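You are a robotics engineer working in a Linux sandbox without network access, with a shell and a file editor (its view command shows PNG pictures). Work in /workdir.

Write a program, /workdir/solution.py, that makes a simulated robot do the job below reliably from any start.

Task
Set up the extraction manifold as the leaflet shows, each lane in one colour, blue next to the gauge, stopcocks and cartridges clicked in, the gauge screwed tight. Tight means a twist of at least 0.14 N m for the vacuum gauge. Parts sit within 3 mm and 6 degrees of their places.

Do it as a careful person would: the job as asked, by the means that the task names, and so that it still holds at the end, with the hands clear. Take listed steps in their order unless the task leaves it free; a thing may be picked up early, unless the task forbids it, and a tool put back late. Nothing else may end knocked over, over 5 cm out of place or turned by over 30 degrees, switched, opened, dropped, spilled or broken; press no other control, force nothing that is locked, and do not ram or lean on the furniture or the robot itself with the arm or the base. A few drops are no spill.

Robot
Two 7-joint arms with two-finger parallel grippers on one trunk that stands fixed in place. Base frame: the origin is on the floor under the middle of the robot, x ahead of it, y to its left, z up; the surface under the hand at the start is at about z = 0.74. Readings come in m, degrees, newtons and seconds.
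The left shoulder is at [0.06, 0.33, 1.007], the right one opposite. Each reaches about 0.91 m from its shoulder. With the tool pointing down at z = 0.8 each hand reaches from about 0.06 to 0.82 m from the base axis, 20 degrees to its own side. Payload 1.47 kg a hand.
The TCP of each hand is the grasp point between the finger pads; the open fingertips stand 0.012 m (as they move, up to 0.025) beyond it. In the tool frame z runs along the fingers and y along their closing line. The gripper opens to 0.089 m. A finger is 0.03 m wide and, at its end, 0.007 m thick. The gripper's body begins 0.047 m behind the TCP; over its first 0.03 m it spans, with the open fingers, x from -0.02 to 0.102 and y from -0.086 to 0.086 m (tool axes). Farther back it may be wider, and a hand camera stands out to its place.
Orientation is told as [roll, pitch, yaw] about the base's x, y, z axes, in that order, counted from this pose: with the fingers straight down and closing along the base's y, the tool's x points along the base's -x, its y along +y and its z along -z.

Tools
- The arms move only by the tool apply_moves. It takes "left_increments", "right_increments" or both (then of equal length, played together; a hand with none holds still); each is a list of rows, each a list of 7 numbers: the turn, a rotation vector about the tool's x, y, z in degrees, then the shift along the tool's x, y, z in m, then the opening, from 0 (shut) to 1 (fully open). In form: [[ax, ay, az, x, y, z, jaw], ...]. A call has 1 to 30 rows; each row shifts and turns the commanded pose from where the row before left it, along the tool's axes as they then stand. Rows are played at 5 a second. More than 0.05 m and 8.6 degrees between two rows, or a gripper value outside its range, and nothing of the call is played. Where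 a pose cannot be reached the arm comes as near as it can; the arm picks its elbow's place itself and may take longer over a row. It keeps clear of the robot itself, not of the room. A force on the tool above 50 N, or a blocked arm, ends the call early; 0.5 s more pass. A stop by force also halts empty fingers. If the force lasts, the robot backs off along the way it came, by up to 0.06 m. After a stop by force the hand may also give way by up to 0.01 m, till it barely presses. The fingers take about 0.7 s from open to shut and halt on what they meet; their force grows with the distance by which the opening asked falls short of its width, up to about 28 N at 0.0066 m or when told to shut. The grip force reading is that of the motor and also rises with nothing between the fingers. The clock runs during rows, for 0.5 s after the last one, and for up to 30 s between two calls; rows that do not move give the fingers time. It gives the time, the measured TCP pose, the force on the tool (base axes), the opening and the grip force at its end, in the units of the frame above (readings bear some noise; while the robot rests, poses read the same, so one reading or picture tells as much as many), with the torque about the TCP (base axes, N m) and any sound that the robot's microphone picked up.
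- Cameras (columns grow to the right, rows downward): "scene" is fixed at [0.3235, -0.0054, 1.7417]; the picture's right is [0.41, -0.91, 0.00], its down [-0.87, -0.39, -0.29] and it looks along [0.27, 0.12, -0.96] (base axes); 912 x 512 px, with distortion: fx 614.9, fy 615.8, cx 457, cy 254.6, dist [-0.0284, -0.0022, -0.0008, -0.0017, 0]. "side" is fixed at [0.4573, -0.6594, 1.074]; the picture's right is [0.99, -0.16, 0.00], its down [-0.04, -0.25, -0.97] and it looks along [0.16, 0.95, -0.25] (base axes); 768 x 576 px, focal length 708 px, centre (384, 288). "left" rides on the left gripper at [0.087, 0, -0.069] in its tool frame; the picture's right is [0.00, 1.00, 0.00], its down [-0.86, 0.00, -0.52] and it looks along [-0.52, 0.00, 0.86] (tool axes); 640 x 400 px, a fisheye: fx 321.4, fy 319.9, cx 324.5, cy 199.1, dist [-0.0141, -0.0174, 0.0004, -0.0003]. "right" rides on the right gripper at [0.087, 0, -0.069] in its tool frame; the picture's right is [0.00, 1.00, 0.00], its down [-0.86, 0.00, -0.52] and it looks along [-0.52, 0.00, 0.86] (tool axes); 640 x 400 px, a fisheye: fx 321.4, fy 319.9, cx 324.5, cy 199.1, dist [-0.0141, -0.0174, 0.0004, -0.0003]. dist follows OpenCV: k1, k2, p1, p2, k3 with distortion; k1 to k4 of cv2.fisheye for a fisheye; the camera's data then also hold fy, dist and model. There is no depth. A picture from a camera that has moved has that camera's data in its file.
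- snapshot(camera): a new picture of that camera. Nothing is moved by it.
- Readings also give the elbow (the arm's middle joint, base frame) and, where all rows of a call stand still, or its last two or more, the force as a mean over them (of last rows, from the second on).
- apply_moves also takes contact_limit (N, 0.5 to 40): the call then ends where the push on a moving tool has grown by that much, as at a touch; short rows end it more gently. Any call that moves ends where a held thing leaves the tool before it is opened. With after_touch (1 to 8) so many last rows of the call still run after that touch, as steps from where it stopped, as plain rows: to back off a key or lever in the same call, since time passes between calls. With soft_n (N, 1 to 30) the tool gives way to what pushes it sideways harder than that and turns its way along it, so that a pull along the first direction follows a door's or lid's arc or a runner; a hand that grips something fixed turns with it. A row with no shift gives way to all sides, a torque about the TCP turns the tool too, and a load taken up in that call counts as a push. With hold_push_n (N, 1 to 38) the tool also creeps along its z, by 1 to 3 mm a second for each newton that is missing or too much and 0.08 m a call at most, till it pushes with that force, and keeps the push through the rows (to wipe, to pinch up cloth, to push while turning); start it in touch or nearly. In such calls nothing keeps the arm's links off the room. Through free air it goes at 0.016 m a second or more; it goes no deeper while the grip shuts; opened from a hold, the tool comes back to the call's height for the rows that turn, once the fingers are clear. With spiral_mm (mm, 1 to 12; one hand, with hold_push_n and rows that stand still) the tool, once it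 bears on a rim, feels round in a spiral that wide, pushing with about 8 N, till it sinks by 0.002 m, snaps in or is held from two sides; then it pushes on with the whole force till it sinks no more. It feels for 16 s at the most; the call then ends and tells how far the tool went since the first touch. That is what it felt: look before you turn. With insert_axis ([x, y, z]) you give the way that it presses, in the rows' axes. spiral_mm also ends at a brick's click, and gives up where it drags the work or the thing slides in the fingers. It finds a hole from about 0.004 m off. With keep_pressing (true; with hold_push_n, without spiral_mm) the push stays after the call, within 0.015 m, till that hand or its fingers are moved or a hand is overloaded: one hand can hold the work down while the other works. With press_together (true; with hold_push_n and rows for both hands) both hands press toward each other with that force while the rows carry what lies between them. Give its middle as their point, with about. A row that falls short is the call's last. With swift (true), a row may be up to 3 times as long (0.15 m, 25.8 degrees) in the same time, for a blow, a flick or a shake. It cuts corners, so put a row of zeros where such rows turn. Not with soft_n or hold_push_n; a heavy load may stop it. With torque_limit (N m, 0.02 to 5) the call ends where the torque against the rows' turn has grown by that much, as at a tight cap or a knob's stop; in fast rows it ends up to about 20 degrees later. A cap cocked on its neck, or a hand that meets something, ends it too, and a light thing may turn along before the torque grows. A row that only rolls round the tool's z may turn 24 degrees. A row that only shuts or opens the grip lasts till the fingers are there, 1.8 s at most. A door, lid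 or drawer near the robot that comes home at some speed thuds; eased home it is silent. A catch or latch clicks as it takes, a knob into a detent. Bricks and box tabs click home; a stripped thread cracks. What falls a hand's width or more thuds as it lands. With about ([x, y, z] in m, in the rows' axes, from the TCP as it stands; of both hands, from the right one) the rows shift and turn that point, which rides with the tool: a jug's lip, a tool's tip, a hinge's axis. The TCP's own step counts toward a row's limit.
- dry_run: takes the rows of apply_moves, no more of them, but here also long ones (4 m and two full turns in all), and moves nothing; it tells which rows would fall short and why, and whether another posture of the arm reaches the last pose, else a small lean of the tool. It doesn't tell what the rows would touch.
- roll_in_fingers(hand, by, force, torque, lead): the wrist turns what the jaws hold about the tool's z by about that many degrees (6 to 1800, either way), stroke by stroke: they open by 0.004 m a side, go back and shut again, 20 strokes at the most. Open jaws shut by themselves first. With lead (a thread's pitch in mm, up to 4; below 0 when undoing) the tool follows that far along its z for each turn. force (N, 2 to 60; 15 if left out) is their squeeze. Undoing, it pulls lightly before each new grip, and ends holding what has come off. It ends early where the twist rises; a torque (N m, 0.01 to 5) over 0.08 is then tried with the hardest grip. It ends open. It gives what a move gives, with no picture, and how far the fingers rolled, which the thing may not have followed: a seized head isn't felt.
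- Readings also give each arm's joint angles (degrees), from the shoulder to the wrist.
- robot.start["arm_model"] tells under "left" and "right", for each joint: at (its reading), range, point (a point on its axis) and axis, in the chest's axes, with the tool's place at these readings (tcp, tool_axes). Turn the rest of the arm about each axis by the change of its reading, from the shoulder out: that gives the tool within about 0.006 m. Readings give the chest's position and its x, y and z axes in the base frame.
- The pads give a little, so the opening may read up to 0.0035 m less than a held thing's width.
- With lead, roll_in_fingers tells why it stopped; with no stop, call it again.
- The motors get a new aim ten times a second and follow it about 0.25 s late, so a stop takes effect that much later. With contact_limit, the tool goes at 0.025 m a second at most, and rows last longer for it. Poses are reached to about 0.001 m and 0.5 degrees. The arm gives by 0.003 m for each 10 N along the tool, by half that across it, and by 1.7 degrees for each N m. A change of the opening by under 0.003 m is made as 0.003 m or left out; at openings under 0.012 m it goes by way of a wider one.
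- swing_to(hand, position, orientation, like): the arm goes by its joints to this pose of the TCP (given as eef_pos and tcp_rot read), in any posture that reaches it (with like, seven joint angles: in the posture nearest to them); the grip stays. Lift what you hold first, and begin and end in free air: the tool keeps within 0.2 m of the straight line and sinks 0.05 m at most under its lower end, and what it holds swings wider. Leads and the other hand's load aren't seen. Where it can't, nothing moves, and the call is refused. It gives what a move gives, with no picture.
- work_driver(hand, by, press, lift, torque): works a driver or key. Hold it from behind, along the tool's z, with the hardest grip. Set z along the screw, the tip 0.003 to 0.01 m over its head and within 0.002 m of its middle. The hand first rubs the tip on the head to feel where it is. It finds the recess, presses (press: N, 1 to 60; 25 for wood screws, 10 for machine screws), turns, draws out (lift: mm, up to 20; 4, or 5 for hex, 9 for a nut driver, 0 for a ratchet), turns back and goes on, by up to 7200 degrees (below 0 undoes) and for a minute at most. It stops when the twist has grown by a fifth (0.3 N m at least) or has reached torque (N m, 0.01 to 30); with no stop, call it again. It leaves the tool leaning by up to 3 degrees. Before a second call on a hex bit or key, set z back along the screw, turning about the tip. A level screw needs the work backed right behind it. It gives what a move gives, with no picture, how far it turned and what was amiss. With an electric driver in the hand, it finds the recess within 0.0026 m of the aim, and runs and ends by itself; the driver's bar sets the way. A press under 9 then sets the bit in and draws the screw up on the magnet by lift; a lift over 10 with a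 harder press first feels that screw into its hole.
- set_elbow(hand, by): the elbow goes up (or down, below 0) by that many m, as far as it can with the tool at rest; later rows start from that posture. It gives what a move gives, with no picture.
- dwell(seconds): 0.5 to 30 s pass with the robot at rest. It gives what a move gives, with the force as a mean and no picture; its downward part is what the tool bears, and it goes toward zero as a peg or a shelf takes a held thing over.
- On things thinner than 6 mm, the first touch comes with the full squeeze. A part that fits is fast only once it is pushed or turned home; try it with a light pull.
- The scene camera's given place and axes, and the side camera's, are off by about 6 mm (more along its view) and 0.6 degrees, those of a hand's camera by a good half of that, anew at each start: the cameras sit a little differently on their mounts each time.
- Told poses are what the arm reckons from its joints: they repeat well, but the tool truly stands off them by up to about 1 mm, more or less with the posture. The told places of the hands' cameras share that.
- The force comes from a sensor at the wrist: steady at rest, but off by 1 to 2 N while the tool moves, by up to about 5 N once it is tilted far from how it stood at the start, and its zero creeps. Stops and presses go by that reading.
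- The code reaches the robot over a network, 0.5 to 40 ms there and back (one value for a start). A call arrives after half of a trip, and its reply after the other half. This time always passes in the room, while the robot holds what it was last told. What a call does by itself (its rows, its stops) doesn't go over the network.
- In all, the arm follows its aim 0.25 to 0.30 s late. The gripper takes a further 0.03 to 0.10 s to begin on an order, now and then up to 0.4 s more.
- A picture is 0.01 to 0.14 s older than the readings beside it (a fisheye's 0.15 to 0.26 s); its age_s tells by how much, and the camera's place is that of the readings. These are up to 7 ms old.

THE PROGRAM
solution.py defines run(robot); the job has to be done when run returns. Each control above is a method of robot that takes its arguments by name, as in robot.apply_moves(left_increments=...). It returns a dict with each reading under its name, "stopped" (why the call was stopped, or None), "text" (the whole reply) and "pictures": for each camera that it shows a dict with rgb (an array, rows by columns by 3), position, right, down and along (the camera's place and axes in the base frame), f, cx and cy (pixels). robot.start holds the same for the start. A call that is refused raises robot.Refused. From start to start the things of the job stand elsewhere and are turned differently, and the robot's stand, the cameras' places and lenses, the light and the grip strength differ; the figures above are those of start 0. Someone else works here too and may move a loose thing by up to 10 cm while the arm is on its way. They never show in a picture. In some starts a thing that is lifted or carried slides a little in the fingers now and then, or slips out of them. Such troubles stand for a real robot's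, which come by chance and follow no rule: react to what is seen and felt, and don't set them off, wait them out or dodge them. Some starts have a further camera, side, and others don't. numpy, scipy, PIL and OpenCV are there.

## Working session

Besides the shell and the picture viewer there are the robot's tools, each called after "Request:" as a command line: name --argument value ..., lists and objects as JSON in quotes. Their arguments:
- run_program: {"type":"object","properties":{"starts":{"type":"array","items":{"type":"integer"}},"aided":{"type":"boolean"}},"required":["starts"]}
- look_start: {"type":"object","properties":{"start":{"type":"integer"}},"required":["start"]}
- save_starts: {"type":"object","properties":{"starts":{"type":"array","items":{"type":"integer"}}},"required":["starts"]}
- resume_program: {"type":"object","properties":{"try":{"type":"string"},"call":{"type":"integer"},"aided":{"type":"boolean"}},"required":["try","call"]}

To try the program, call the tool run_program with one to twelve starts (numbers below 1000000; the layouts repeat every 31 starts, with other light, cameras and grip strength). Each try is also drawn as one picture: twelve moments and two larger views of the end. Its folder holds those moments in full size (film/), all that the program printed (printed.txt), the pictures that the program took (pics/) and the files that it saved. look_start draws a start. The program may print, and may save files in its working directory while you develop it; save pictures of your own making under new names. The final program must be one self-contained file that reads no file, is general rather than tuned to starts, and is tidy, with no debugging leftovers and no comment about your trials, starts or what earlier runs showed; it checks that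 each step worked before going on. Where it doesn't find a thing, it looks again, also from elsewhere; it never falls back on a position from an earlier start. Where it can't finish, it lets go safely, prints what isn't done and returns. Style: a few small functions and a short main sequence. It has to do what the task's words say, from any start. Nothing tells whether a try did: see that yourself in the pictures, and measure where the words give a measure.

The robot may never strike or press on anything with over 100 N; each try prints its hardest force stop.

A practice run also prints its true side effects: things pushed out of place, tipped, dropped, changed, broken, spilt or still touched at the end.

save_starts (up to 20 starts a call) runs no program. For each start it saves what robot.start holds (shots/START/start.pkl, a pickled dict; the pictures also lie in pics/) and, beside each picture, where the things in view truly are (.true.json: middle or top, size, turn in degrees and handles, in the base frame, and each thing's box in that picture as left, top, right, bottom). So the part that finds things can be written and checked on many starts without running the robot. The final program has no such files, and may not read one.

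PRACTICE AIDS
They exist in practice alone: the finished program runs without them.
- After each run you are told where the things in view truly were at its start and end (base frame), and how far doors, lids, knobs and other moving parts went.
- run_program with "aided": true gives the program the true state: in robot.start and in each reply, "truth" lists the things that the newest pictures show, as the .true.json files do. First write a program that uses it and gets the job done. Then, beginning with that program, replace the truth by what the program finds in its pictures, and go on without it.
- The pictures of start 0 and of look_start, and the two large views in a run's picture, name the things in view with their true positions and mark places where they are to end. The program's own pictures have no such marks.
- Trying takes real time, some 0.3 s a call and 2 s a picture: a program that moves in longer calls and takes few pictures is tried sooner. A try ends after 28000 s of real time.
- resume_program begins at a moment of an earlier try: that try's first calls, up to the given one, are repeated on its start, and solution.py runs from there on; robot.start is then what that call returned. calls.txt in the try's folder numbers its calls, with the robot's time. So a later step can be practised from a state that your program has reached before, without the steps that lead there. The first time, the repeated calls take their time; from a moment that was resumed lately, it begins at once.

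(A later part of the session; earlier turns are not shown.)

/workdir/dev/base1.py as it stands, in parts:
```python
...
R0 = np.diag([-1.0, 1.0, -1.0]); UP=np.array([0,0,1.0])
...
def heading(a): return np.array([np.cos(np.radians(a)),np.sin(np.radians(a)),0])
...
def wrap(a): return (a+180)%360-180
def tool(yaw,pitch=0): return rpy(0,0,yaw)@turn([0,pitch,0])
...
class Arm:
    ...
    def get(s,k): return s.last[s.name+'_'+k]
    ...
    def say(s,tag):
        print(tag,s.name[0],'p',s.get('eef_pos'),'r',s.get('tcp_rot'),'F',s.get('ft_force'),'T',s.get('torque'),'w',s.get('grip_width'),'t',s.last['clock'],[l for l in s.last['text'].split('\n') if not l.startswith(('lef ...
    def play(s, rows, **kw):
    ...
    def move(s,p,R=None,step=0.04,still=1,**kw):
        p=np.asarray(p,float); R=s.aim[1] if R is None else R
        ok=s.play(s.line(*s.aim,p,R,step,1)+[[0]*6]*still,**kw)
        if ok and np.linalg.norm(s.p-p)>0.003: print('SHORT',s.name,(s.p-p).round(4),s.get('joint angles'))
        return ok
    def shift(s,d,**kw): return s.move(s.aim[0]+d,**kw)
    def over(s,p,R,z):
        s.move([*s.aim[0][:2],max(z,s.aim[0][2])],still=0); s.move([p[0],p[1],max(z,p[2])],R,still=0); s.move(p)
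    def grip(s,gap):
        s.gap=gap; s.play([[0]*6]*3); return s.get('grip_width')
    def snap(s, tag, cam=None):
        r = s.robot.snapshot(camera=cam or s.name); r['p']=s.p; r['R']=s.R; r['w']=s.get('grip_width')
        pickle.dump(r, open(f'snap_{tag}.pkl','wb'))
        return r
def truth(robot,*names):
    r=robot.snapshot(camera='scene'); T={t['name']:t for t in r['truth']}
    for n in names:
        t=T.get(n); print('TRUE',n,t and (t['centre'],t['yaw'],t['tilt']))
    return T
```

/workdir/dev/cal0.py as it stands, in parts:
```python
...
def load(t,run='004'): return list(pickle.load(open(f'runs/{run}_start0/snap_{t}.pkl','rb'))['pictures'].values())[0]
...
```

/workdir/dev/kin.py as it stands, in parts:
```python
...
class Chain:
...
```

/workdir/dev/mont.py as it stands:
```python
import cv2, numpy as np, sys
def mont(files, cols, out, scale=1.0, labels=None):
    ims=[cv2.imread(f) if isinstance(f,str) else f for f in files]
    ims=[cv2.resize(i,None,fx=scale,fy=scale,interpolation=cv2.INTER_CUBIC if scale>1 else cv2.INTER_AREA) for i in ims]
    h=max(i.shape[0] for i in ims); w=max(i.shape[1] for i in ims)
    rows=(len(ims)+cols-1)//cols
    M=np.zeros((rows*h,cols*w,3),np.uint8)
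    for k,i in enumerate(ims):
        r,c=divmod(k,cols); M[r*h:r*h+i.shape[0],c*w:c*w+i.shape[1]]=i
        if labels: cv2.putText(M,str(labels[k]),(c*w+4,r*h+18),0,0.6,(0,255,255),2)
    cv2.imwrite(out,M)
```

```bash
cd /workdir; head -c 900 runs/006_start0/printed.txt; tail -2 runs/006_start0/calls.txt; cat > dev/show.py <<'E'
import sys,pickle,glob; sys.path.insert(0,'dev')
from mont import *
def show(run,tags,cols=3,scale=0.9):
    d=glob.glob(f'runs/{run}_*')[0]; ims=[]
    for t in tags:
        im=list(pickle.load(open(f'{d}/snap_{t}.pkl','rb'))['pictures'].values())[0]['rgb'][...,::-1]
        if im.shape[0]>400: im=im[100:500,60:700]
        ims.append(im.copy())
    mont(ims,cols,'view/a.png',scale,tags)
if __name__=='__main__': show(sys.argv[1],sys.argv[2].split(','),*(int(a) if i==0 else float(a) for i,a in enumerate(sys.argv[3:])))
E
python3 dev/show.py 006 tube_blue,lid,gauge,gauges 2 1.1
cat > dev/e5.py <<'E'
def run(robot):
    L, R = Arm(robot,'left'), Arm(robot,'right'); R.gap=0
    tank=np.array([0.459,0.121,0]); u=heading(-45)
    R.play([[0]*6]*3,hold_push_n=8,spiral_mm=3); R.say('spiral'); truth(robot,'vacuum gauge')
    for k in range(4):
        r=robot.roll_in_fingers(hand='right',by=720,force=25,torque=0.2,lead=1.0); R.last=r; R.say('roll'); print([ (k,v) for k,v in r.items() if not k.startswith(('left','right','chest','text','truth'))]); truth(robot,'vacuum gauge','manifold tank')
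        if r['stopped']: break
    R.aim=(R.p,R.R); R.grip(0.06); R.shift(UP*0.05)
    R.move(tank+UP*0.94,tool(-135),still=3); R.snap('top')
    # standing stopcock
    p=np.array([0.635,-0.003,0]); p[0]+=0.0035
    R.grip(0.024); R.over(p+UP*0.83,tool(-180),0.96); R.play([[0]*6]*2); R.snap('pre'); R.move(p+UP*(0.769+0.0255),contact_limit=4); print(R.grip(0)); R.shift(UP*0.03,step=0.01)
    g=tank-0.074*u; R.over(g+UP*0.90,tool(-135),0.96); R.play([[0]*6]*2); R.snap('stop'); R.snap('stops','side')
    R.move(g+UP*0.87,contact_limit=3); R.say('on'); truth(robot,'red stopcock')
    for f in (6,10,15,20):
        R.shift(-UP*0.01,contact_limit=f); R.say('push%d'%f)
    truth(robot,'red stopcock')
E
cat dev/base1.py dev/e5.py > solution.py
```

```text
blue 0.0158
grip r p [0.6398, -0.083, 0.8238] r [0.1, 0.1, -179.8] F [0.2, 0.4, 0.0] T [0.01, 0.06, -0.01] w 0.0158 t 93.7 []
in r p [0.5123, 0.0679, 0.8317] r [0.0, 0.1, 135.0] F [0.3, 0.0, 1.1] T [0.01, 0.03, -0.01] w 0.0158 t 103.3 ["stopped in row 2 (right hand): the force on the tool changed by as much as was asked; the commanded pose now lies on the row's line, as far along as the tool got"]
TRUE blue collection tube ([0.512, 0.067, 0.788], 45.0, 0)
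yellow 0.0158
grip r p [0.5933, -0.0827, 0.8237] r [0.1, -0.2, -180.0] F [0.5, 0.3, 0.5] T [-0.03, 0.07, -0.01] w 0.0158 t 115.8 []
in r p [0.4347, 0.1484, 0.8651] r [0.4, 0.0, 135.2] F [0.1, 0.3, 0.2] T [-0.03, 0.04, -0.02] w 0.0158 t 124.3 ["stopped in row 2 (right hand): the force on the tool changed by as much as was asked; the commanded pose now lies on the row's line, as far along as the tool got"]
spiral r p [0.436, 0.1485, 0.830162 266.5 s apply_moves
163 266.5 s snapshot
```

View /workdir/view/a.png

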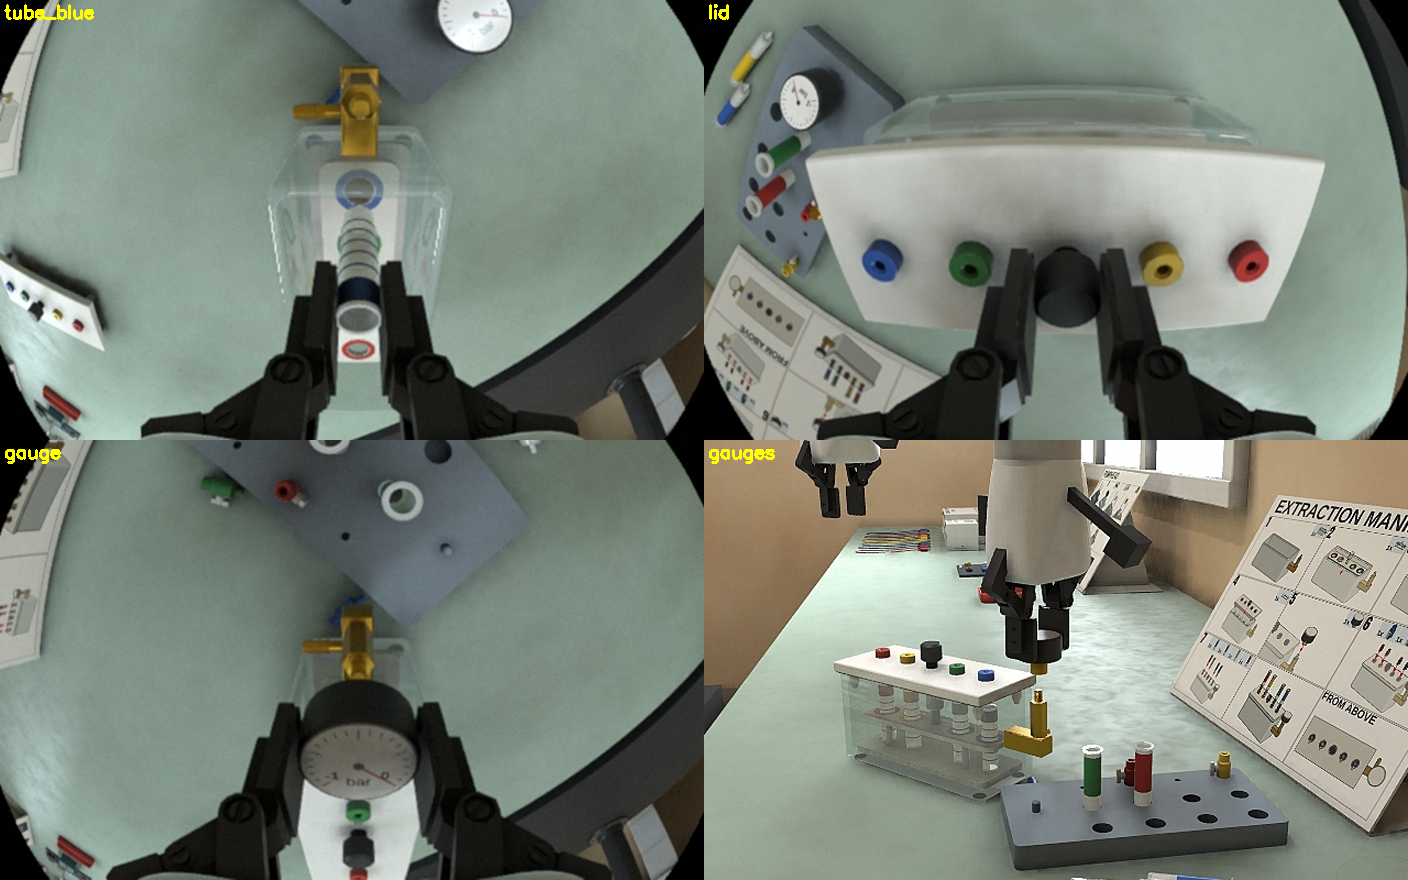

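Request:
resume_program --try "006_start0" --call 162 --aided true

```text
start 0: the program ran to its end; ended at 313 s after 30 calls; force stops 0; side effects: spe lid is still touched; picture: runs/007_start0/film.png
truly, at the start (base frame, m): manifold tank middle [0.683, 0.221, 0.795], turned -73.0 degrees; tube rack middle [0.44, 0.191, 0.778], turned 114.0 degrees; manifold lid middle [0.688, 0.467, 0.768], turned 28.0 degrees; red collection tube middle [0.685, -0.082, 0.78], turned 90.0 degrees; yellow collection tube middle [0.593, -0.083, 0.78], turned 90.0 degrees; green collection tube middle [0.731, -0.082, 0.78], turned 90.0 degrees; blue collection tube middle [0.639, -0.083, 0.78], turned 90.0 degrees; red stopcock middle [0.635, -0.003, 0.77], turned -90.0 degrees; red cartridge middle [0.639, -0.043, 0.781], turned 90.0 degrees; yellow stopcock middle [0.727, -0.002, 0.77], turned -90.0 degrees; yellow cartridge middle [0.581, -0.154, 0.748], turned 67.0 degrees; green stopcock middle [0.676, 0.032, 0.745], turned 114.0 degrees; green cartridge middle [0.593, -0.043, 0.781], turned 90.0 degrees; blue stopcock middle [0.553, 0.049, 0.745], turned 129.0 degrees; blue cartridge middle [0.64, -0.158, 0.748], turned -104.0 degrees; vacuum gauge middle [0.543, -0.044, 0.78], turned -90.0 degrees
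truly, at the end (base frame, m): manifold tank middle [0.476, 0.104, 0.795], turned -45.0 degrees; tube rack middle [0.46, 0.119, 0.788], turned -45.0 degrees; manifold lid middle [0.459, 0.121, 0.848], turned -45.0 degrees; red collection tube middle [0.408, 0.171, 0.788], turned 52.0 degrees; yellow collection tube middle [0.435, 0.144, 0.788], turned 51.0 degrees; green collection tube middle [0.485, 0.095, 0.788], turned 57.0 degrees; blue collection tube middle [0.513, 0.068, 0.788], turned 46.0 degrees; red stopcock middle [0.635, -0.004, 0.77], turned -90.0 degrees; red cartridge middle [0.639, -0.044, 0.781], turned 90.0 degrees; yellow stopcock middle [0.727, -0.004, 0.77], turned -90.0 degrees; yellow cartridge middle [0.581, -0.154, 0.748], turned 67.0 degrees; green stopcock middle [0.676, 0.032, 0.745], turned 114.0 degrees; green cartridge middle [0.593, -0.044, 0.781], turned 90.0 degrees; blue cartridge middle [0.64, -0.158, 0.748], turned -104.0 degrees; vacuum gauge middle [0.543, -0.044, 0.78], turned -90.0 degrees; parts block middle [0.635, -0.044, 0.756], turned -90.0 degrees
.01] w 0.0 t 283.1 ['the right tool went since the first touch: [0.0014, -0.0035, 0.0]']
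TRUE vacuum gauge ([0.543, -0.044, 0.78], -90.0, 0)
roll r p [0.5531, 0.018, 0.8757] r [-0.1, 0.9, 134.7] F [0.0, 0.3, 0.7] T [-0.08, 0.03, -0.02] w 0.0 t 285.1 ['fingers rolled: 0.0', 'strokes: 0', 'stopped: the jaws are shut, and hold nothing']
[('stopped', 'the jaws are shut, and hold nothing'), ('clock', 285.1), ('fingers rolled', 0.0), ('strokes', 0), ('pictures', {})]
TRUE vacuum gauge ([0.543, -0.044, 0.78], -90.0, 0)
TRUE manifold tank ([0.476, 0.104, 0.795], -45.0, 0)
SHORT right [ 0.0252 -0.0264 -0.0036] [175.4, -65.4, -89.6, 82.1, -66.1, 93.5, 56.2]
SHORT right [ 0.0267 -0.0284 -0.0128] [175.5, -64.6, -89.2, 81.1, -65.4, 94.4, 55.6]
SHORT right [-0.0367 -0.0884 -0.0132] [152.1, -62.3, -90.4, 84.3, -62.5, 91.5, 79.7]
SHORT right [-0.0347 -0.0881 -0.013 ] [151.4, -71.2, -99.1, 91.8, -71.4, 80.4, 83.0]
0.0
SHORT right [ 0.0541 -0.0732  0.    ] [175.7, -59.2, -91.8, 83.2, -59.1, 91.8, 52.8]
SHORT right [ 0.0547 -0.0736  0.0003] [174.0, -62.6, -95.4, 89.3, -62.5, 85.3, 54.8]
on r p [0.4619, 0.1001, 0.8924] r [-0.3, 0.2, -153.9] F [0.3, 0.2, 0.7] T [-0.04, 0.03, -0.02] w 0.0 t 308.3 ["stopped in row 1 (right hand): the force on the tool changed by as much as was asked; the commanded pose now lies on the row's line, as far along as the tool got"]
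TRUE red stopcock ([0.635, -0.004, 0.77], -90.0, 0)
push6 r p [0.4618, 0.1003, 0.8924] r [-0.3, 0.2, -153.9] F [0.3, 0.4, 0.8] T [-0.06, 0.09, -0.02] w 0.0 t 309.4 ["stopped in row 2 (right hand): the force on the tool changed by as much as was asked; the commanded pose now lies on the row's line, as far along as the tool got"]
push10 r p [0.4624, 0.1005, 0.8924] r [-0.4, 0.4, -154.0] F [0.2, 0.0, 1.2] T [-0.07, 0.04, -0.02] w 0.0 t 310.5 ["stopped in row 2 (right hand): the force on the tool changed by as much as was asked; the commanded pose now lies on the row's line, as far along as the tool got"]
push15 r p [0.4622, 0.1005, 0.8924] r [-0.6, 0.7, -153.9] F [0.1, -0.1, 1.3] T [-0.07, 0.08, -0.02] w 0.0 t 311.7 ["stopped in row 2 (right hand): the force on the tool changed by as much as was asked; the commanded pose now lies on the row's line, as far along as the tool got"]
SHORT right [0.0001 0.     0.0098] [173.1, -62.8, -96.0, 90.9, -63.0, 82.8, 55.1]
push20 r p [0.4623, 0.1005, 0.8922] r [-1.0, 1.1, -153.9] F [-2.3, -7.7, 16.5] T [0.04, 0.18, 0.01] w 0.0 t 312.8 []
TRUE red stopcock ([0.635, -0.004, 0.77], -90.0, 0)
```

```bash
cd /workdir; d=$(ls -d runs/* | tail -1); head -c 2200 $d/printed.txt; tail -1 $d/calls.txt
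```

```text
spiral r p [0.554, 0.0197, 0.8757] r [-0.6, 0.7, 134.9] F [-1.3, 1.9, 9.2] T [0.03, 0.1, -0.01] w 0.0 t 283.1 ['the right tool went since the first touch: [0.0014, -0.0035, 0.0]']
TRUE vacuum gauge ([0.543, -0.044, 0.78], -90.0, 0)
roll r p [0.5531, 0.018, 0.8757] r [-0.1, 0.9, 134.7] F [0.0, 0.3, 0.7] T [-0.08, 0.03, -0.02] w 0.0 t 285.1 ['fingers rolled: 0.0', 'strokes: 0', 'stopped: the jaws are shut, and hold nothing']
[('stopped', 'the jaws are shut, and hold nothing'), ('clock', 285.1), ('fingers rolled', 0.0), ('strokes', 0), ('pictures', {})]
TRUE vacuum gauge ([0.543, -0.044, 0.78], -90.0, 0)
TRUE manifold tank ([0.476, 0.104, 0.795], -45.0, 0)
SHORT right [ 0.0252 -0.0264 -0.0036] [175.4, -65.4, -89.6, 82.1, -66.1, 93.5, 56.2]
SHORT right [ 0.0267 -0.0284 -0.0128] [175.5, -64.6, -89.2, 81.1, -65.4, 94.4, 55.6]
SHORT right [-0.0367 -0.0884 -0.0132] [152.1, -62.3, -90.4, 84.3, -62.5, 91.5, 79.7]
SHORT right [-0.0347 -0.0881 -0.013 ] [151.4, -71.2, -99.1, 91.8, -71.4, 80.4, 83.0]
0.0
SHORT right [ 0.0541 -0.0732  0.    ] [175.7, -59.2, -91.8, 83.2, -59.1, 91.8, 52.8]
SHORT right [ 0.0547 -0.0736  0.0003] [174.0, -62.6, -95.4, 89.3, -62.5, 85.3, 54.8]
on r p [0.4619, 0.1001, 0.8924] r [-0.3, 0.2, -153.9] F [0.3, 0.2, 0.7] T [-0.04, 0.03, -0.02] w 0.0 t 308.3 ["stopped in row 1 (right hand): the force on the tool changed by as much as was asked; the commanded pose now lies on the row's line, as far along as the tool got"]
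TRUE red stopcock ([0.635, -0.004, 0.77], -90.0, 0)
push6 r p [0.4618, 0.1003, 0.8924] r [-0.3, 0.2, -153.9] F [0.3, 0.4, 0.8] T [-0.06, 0.09, -0.02] w 0.0 t 309.4 ["stopped in row 2 (right hand): the force on the tool changed by as much as was asked; the commanded pose now lies on the row's line, as far along as the tool got"]
push10 r p [0.4624, 0.1005, 0.8924] r [-0.4, 0.4, -154.0] F [0.2, 0.0, 1.2] T [-0.07, 0.04, -0.02] w 0.0 t 310.5 ["stopped in row 2 (right hand): the force on the tool changed by as much as was asked; the commanded pose now lies on the row's line, as far along as the tool got"]
push15 r p [0.4622, 0.1005, 0.8924] r [-0.6, 0.7, -153.9] F [0.1, -0.1, 1.3] T [-0.07, 0.08, -0.02] w 0.0 t 311.7 ["stopped in row 2 (right 192 312.8 s snapshot
```

```bash
cd /workdir; ls runs/007_start0/film runs/007_start0/pics | head -40; sed -n '52,62p;140,150p' runs/007_start0/calls.txt | tr '\n' ';'; echo; sed -n '52,62p;140,150p' runs/006_start0/calls.txt | tr '\n' ';'; python3 -c "
import cv2; i=cv2.imread('runs/007_start0/film.png'); print(i.shape)"
```

```text
runs/007_start0/film:
00_79s.png
01_92s.png
02_103s.png
03_124s.png
04_152s.png
05_185s.png
06_208s.png
07_234s.png
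08_260s.png
09_285s.png
10_308s.png
11_313s.png

runs/007_start0/pics:
198_scene.json
198_scene.png
200_scene.json
200_scene.png
204_right.json
204_right.png
210_right.json
210_right.png
219_right.json
219_right.png
220_side.json
220_side.png
222_scene.json
222_scene.png
227_scene.json
227_scene.png
52 72.7 s snapshot;53 75.9 s apply_moves;54 75.9 s snapshot;55 78.6 s apply_moves;56 78.6 s snapshot;57 83.0 s apply_moves;58 84.5 s apply_moves;59 85.2 s apply_moves;60 87.9 s apply_moves;61 89.0 s apply_moves;62 91.6 s apply_moves;140 235.4 s snapshot;141 235.4 s snapshot;142 237.8 s apply_moves;143 239.1 s apply_moves;144 240.2 s apply_moves;145 240.2 s snapshot;146 240.9 s apply_moves;147 243.8 s apply_moves;148 244.8 s apply_moves;149 246.3 s apply_moves;150 247.0 s apply_moves;
52 72.7 s snapshot;53 75.9 s apply_moves;54 75.9 s snapshot;55 78.6 s apply_moves;56 78.6 s snapshot;57 83.0 s apply_moves;58 84.5 s apply_moves;59 85.2 s apply_moves;60 87.9 s apply_moves;61 89.0 s apply_moves;62 91.6 s apply_moves;140 237.2 s snapshot;141 237.2 s snapshot;142 239.5 s apply_moves;143 240.8 s apply_moves;144 242.0 s apply_moves;145 242.0 s snapshot;146 242.7 s apply_moves;147 246.4 s apply_moves;148 248.1 s apply_moves;149 249.6 s apply_moves;150 250.3 s apply_moves;(1000, 1280, 3)
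```

View /workdir/runs/007_start0/film.png

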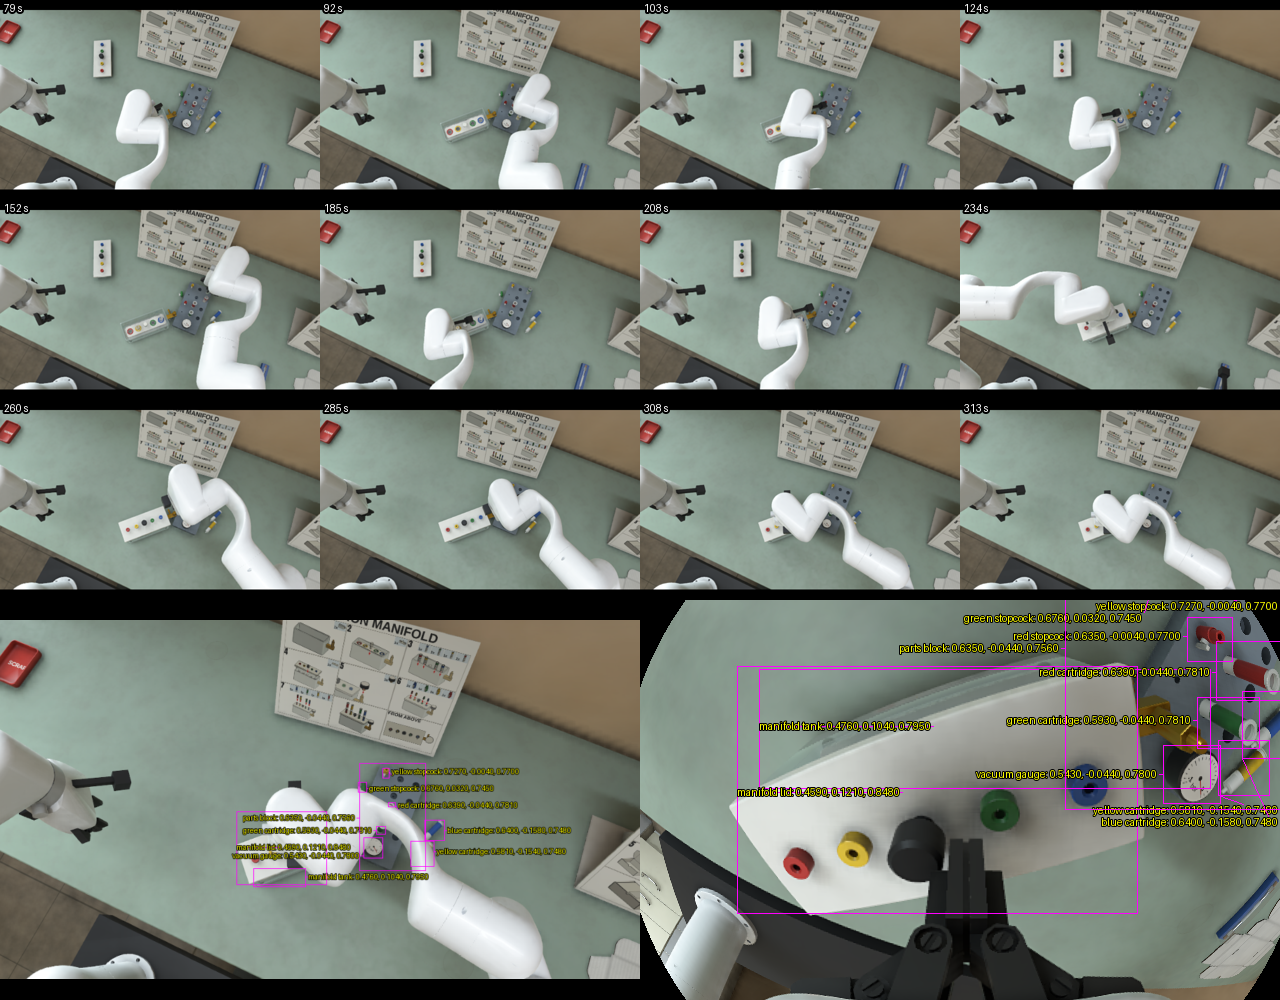

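```bash
cd /workdir; cat > dev/k1.py <<'E'
from base1 import *; from kin import *
np.set_printoptions(suppress=True,linewidth=160)
d=pickle.load(open('shots/0/start.pkl','rb'))
for name in ('right','left'):
    C=Chain(d,name); p,R,P,A=C.fk(np.zeros(7)); print(name,p.round(4),R.round(3).tolist()); print(np.c_[P,A].round(4))
C=Chain(d,'right')
def ik6(C,p,R,q):
    q=np.array(q,float); m=[0,1,3,4,5,6]
    for _ in range(100):
        x,Q,P,A=C.fk(q); e=np.r_[p-x,0.3*Rot.from_matrix(R@Q.T).as_rotvec()]
        if np.linalg.norm(e)<2e-4: return q
        J=np.vstack([np.cross(A,x-P).T,0.3*A.T])[:,m]
        dq=J.T@np.linalg.solve(J@J.T+1e-4*np.eye(6),e); q[m]+=dq*min(1,0.3/np.abs(dq).max())
for tp in ([0.46,0.12,0.875],[0.55,0.12,0.875],[0.40,0.0,0.875]):
  for pitch in (12,25):
    for az in (-20,0,20,45,70,90):
        R=tool(az-180,90-pitch); q=ik6(C,np.array(tp)-0.02*R[:,2],R,np.radians([45,10,0,120,0,-10,0]))
        if q is None: print(tp,pitch,az,None); continue
        x,Q,P,A=C.fk(q); J=np.vstack([np.cross(A,x-P).T,0.3*A.T])
        print(tp,pitch,az,np.degrees(q).round(0),'wrist',P[5].round(2),'smin %.3f'%np.linalg.svd(J)[1][-1])
E
python3 dev/k1.py
```

```text
right [-0.041  -0.3299  1.8893] [[-1.0, 0.0, 0.0], [-0.0, -1.0, -0.0], [0.0, -0.0, 1.0]]
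[[ 0.06   -0.3299  1.0069  0.      0.      1.    ]
 [ 0.06   -0.3299  1.0069 -0.0004  1.      0.    ]
 [ 0.06   -0.3298  1.2999 -0.0001 -0.      1.    ]
 [ 0.1125 -0.3298  1.2999 -0.0005  1.      0.    ]
 [ 0.035  -0.3299  1.6425 -0.     -0.      1.    ]
 [ 0.035  -0.3299  1.6425 -0.0005  1.      0.    ]
 [-0.041  -0.33    1.7395  0.     -0.      1.    ]]
left [-0.0411  0.3301  1.8892] [[-1.0, 0.001, 0.0], [-0.001, -1.0, 0.0], [0.0, 0.0, 1.0]]
[[ 0.0598  0.3301  1.0069  0.      0.     -1.    ]
 [ 0.0598  0.3301  1.0069 -0.0003  1.      0.    ]
 [ 0.0598  0.3301  1.2999 -0.      0.0001 -1.    ]
 [ 0.1122  0.3302  1.2999 -0.0003  1.      0.    ]
 [ 0.0348  0.3301  1.6425 -0.      0.0001 -1.    ]
 [ 0.0348  0.3301  1.6425 -0.0004  1.      0.    ]
 [-0.0412  0.3301  1.7394 -0.0001 -0.0001 -1.    ]]
[0.46, 0.12, 0.875] 12 -20 [ 74.  78.   0.  47. 102. -87. -55.] wrist [0.23 0.27 0.89] smin 0.032
[0.46, 0.12, 0.875] 12 0 [ 76.  55.   0.  96.  83. -73. -29.] wrist [0.19 0.16 0.87] smin 0.089
[0.46, 0.12, 0.875] 12 20 [ 70.  45.   0. 123.  52. -70. -10.] wrist [0.2  0.04 0.86] smin 0.108
[0.46, 0.12, 0.875] 12 45 [ 51.  41.   0. 136.   6. -75.  -0.] wrist [ 0.26 -0.08  0.86] smin 0.126
[0.46, 0.12, 0.875] 12 70 [ 31.  43.   0. 129. -40. -72.   5.] wrist [ 0.37 -0.14  0.86] smin 0.114
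[0.46, 0.12, 0.875] 12 90 [ 22.  51.   0. 107. -74. -71.  22.] wrist [ 0.49 -0.16  0.86] smin 0.096
[0.46, 0.12, 0.875] 25 -20 [ 73.  69.   0.  52. 113. -80. -61.] wrist [0.24 0.27 0.95] smin 0.040
[0.46, 0.12, 0.875] 25 0 [ 75.  48.   0.  96.  94. -61. -41.] wrist [0.19 0.17 0.94] smin 0.079
[0.46, 0.12, 0.875] 25 20 [ 70.  35.   0. 124.  61. -53. -20.] wrist [0.2  0.05 0.92] smin 0.079
[0.46, 0.12, 0.875] 25 45 [ 51.  28.   0. 140.   7. -54.  -2.] wrist [ 0.26 -0.07  0.92] smin 0.097
[0.46, 0.12, 0.875] 25 70 [ 30.  32.   0. 131. -47. -53.  13.] wrist [ 0.38 -0.14  0.92] smin 0.083
[0.46, 0.12, 0.875] 25 90 [ 22.  43.   0. 107. -84. -57.  34.] wrist [ 0.5  -0.15  0.93] smin 0.078
[0.55, 0.12, 0.875] 12 -20 None
[0.55, 0.12, 0.875] 12 0 [ 66.  60.   0.  85.  77. -67. -34.] wrist [0.28 0.16 0.87] smin 0.076
[0.55, 0.12, 0.875] 12 20 [ 59.  49.   0. 113.  43. -65. -12.] wrist [0.28 0.04 0.86] smin 0.104
[0.55, 0.12, 0.875] 12 45 [ 41.  45.   0. 123.  -5. -67.   1.] wrist [ 0.36 -0.08  0.86] smin 0.124
[0.55, 0.12, 0.875] 12 70 [ 24.  51.   0. 108. -52. -64.  17.] wrist [ 0.48 -0.15  0.86] smin 0.097
[0.55, 0.12, 0.875] 12 90 [ 18.  65.   0.  75. -84. -69.  41.] wrist [ 0.6  -0.15  0.87] smin 0.066
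[0.55, 0.12, 0.875] 25 -20 None
[0.55, 0.12, 0.875] 25 0 [ 66.  53.   0.  84.  91. -56. -48.] wrist [0.29 0.18 0.94] smin 0.064
[0.55, 0.12, 0.875] 25 20 [ 60.  40.   0. 115.  52. -47. -22.] wrist [0.29 0.05 0.92] smin 0.072
[0.55, 0.12, 0.875] 25 45 [ 40.  34.   0. 127.  -6. -46.   2.] wrist [ 0.36 -0.08  0.92] smin 0.094
[0.55, 0.12, 0.875] 25 70 [ 23.  42.   0. 109. -63. -48.  28.] wrist [ 0.49 -0.15  0.93] smin 0.068
[0.55, 0.12, 0.875] 25 90 [ 19.  58.   0.  74. -98. -60.  55.] wrist [ 0.61 -0.14  0.95] smin 0.059
[0.4, 0.0, 0.875] 12 -20 [ 79.  51.   0. 107. 102. -82. -22.] wrist [0.15 0.12 0.86] smin 0.109
[0.4, 0.0, 0.875] 12 0 [ 79.  42.   0. 133.  81. -77.  -5.] wrist [0.12 0.01 0.86] smin 0.114
[0.4, 0.0, 0.875] 12 20 [ 70.  38.   0. 152.  49. -84.   7.] wrist [ 0.14 -0.1   0.86] smin 0.110
[0.4, 0.0, 0.875] 12 45 [ 43.  38.   0. 159.  -2. -95.  -1.] wrist [ 0.2  -0.2   0.86] smin 0.108
[0.4, 0.0, 0.875] 12 70 [ 17.  38.   0. 151. -52. -83.  -7.] wrist [ 0.3  -0.26  0.86] smin 0.111
[0.4, 0.0, 0.875] 12 90 [  9.  42.   0. 131. -83. -77.   7.] wrist [ 0.41 -0.28  0.86] smin 0.114
[0.4, 0.0, 0.875] 25 -20 [ 78.  42.   0. 109. 109. -72. -30.] wrist [0.16 0.13 0.93] smin 0.104
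[0.4, 0.0, 0.875] 25 0 [ 79.  31.   0. 134.  86. -63. -17.] wrist [0.13 0.02 0.92] smin 0.094
[0.4, 0.0, 0.875] 25 20 [ 71.  22.   0. 155.  52. -63.  -2.] wrist [ 0.14 -0.09  0.92] smin 0.086
[0.4, 0.0, 0.875] 25 45 [ 43.  19.   0. 165.  -2. -69.  -0.] wrist [ 0.21 -0.19  0.92] smin 0.092
[0.4, 0.0, 0.875] 25 70 [ 16.  23.   0. 154. -56. -63.   3.] wrist [ 0.31 -0.26  0.92] smin 0.086
[0.4, 0.0, 0.875] 25 90 [  9.  31.   0. 132. -89. -64.  18.] wrist [ 0.42 -0.27  0.92] smin 0.096
```

```bash
cd /workdir; cat >> dev/base1.py <<'E'
def rotm(a,t):
    K=np.array([[0,-a[2],a[1]],[a[2],0,-a[0]],[-a[1],a[0],0]]); return np.eye(3)+np.sin(t)*K+(1-np.cos(t))*K@K
def fk(name,q):
    s=-1 if name=='left' else 1; y=-0.33*s
    pts=np.array([[.06,y,1.007],[.06,y,1.007],[.06,y,1.3],[.1125,y,1.3],[.035,y,1.6426],[.035,y,1.6426],[-.041,y,1.7396]])
    ax=np.array([[0,0,s],[0,1,0]]*3+[[0,0,s]],float); R=np.eye(3); t=np.zeros(3); P=[];A=[]
    for i in range(7):
        p=R@pts[i]+t; a=R@ax[i]; P.append(p);A.append(a); Q=rotm(a,q[i]); R=Q@R; t=Q@(t-p)+p
    return R@[-.041,y,1.8893]+t,R@np.diag([-1.,-1,1]),np.array(P),np.array(A)
def ik(name,p,R):
    s=-1 if name=='left' else 1; m=[0,1,3,4,5,6]; az=np.arctan2(p[1]+0.33*s,p[0]-0.06)
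    q=np.radians([s*np.degrees(az),25,0,100,0,55-np.degrees(np.arcsin(np.clip(R[:,2]@heading(np.degrees(az)),-1,1)))*1.2,0])
    Q=fk(name,q)[1]; q[6]=s*np.arctan2(Q[:,1]@R[:,0]-Q[:,0]@R[:,1],Q[:,0]@R[:,0]+Q[:,1]@R[:,1])
    for _ in range(100):
        x,Q,P,A=fk(name,q); e=np.r_[p-x,0.3*Rot.from_matrix(R@Q.T).as_rotvec()]
        if np.linalg.norm(e)<2e-4: return wrap(np.degrees(q))
        J=np.vstack([np.cross(A,x-P).T,0.3*A.T])[:,m]
        dq=J.T@np.linalg.solve(J@J.T+1e-4*np.eye(6),e); q[m]+=dq*min(1,0.3/np.abs(dq).max())
def swing(s,p,R,tag=None):
    p=np.array(p,float); q=ik(s.name,p,R)
    if q is None or abs(q[6])>174: print('noik',tag); return False
    t=s.last['clock']
    try: s.last=s.robot.swing_to(hand=s.name,position=p.tolist(),orientation=Rot.from_matrix(R@R0).as_euler('xyz',degrees=True).tolist(),like=q.tolist())
    except s.robot.Refused as e: print('refused',tag,e); return False
    s.aim=(p,R); e0=s.p-p; t1=s.last['clock']
    if tag: s.play([[0]*6]); s.snap(tag)
    print(tag,s.name[0],'clock %.1f'%t1,(e0*1000).round(1),((s.p-p)*1000).round(1),'dq',(s.get('joint angles')-q).round(0),s.last['stopped'] or '')
    return True
Arm.swing=swing
E
cat > dev/e6.py <<'E'
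def run(robot):
    t0=time.time()
    L, R = Arm(robot,'left'), Arm(robot,'right')
    L.swing([0.33,0.66,1.0],tool(180)); R.swing([0.33,-0.66,1.0],tool(180))
    T={t['name']:t for t in L.snap('scene','scene')['truth']}
    c=np.array([*T['tube rack']['centre'][:2],0]); az=np.degrees(np.arctan2(c[1]-0.33,c[0]-0.06))
    for k,(y,z) in enumerate(((az+180-120,0.90),(az+180,0.90),(az+180+120,0.90))): L.swing(c+UP*z,tool(y),'rack%d'%k)
    c=np.array([*T['manifold tank']['centre'][:2],0]); az=np.degrees(np.arctan2(c[1]-0.33,c[0]-0.06))
    L.swing(c-0.03*heading(az)+UP*0.93,tool(az+15,-8),'tank0'); L.swing(c-0.10*heading(az)+UP*0.95,tool(az+180,15),'tank1')
    c=np.array([*T['manifold lid']['centre'][:2],0]); L.swing(c-0.08*heading(0)+UP*0.93,tool(180,10),'lid')
    L.swing([0.33,0.66,1.0],tool(180))
    c=np.array([*T['vacuum gauge']['centre'][:2],0])
    R.swing(c+[0.02,0,1.0],tool(180,25),'tray0'); R.swing(c+[0.08,0.06,0.91],tool(180,20),'tray1'); R.swing(c+[0.10,-0.10,0.90],tool(180,20),'tray2'); R.swing(c+[0.16,-0.02,0.92],tool(0,-10),'tray3')
    print('real',time.time()-t0)
E
cat dev/base1.py dev/e6.py > solution.py
```

```text
(no output)
```

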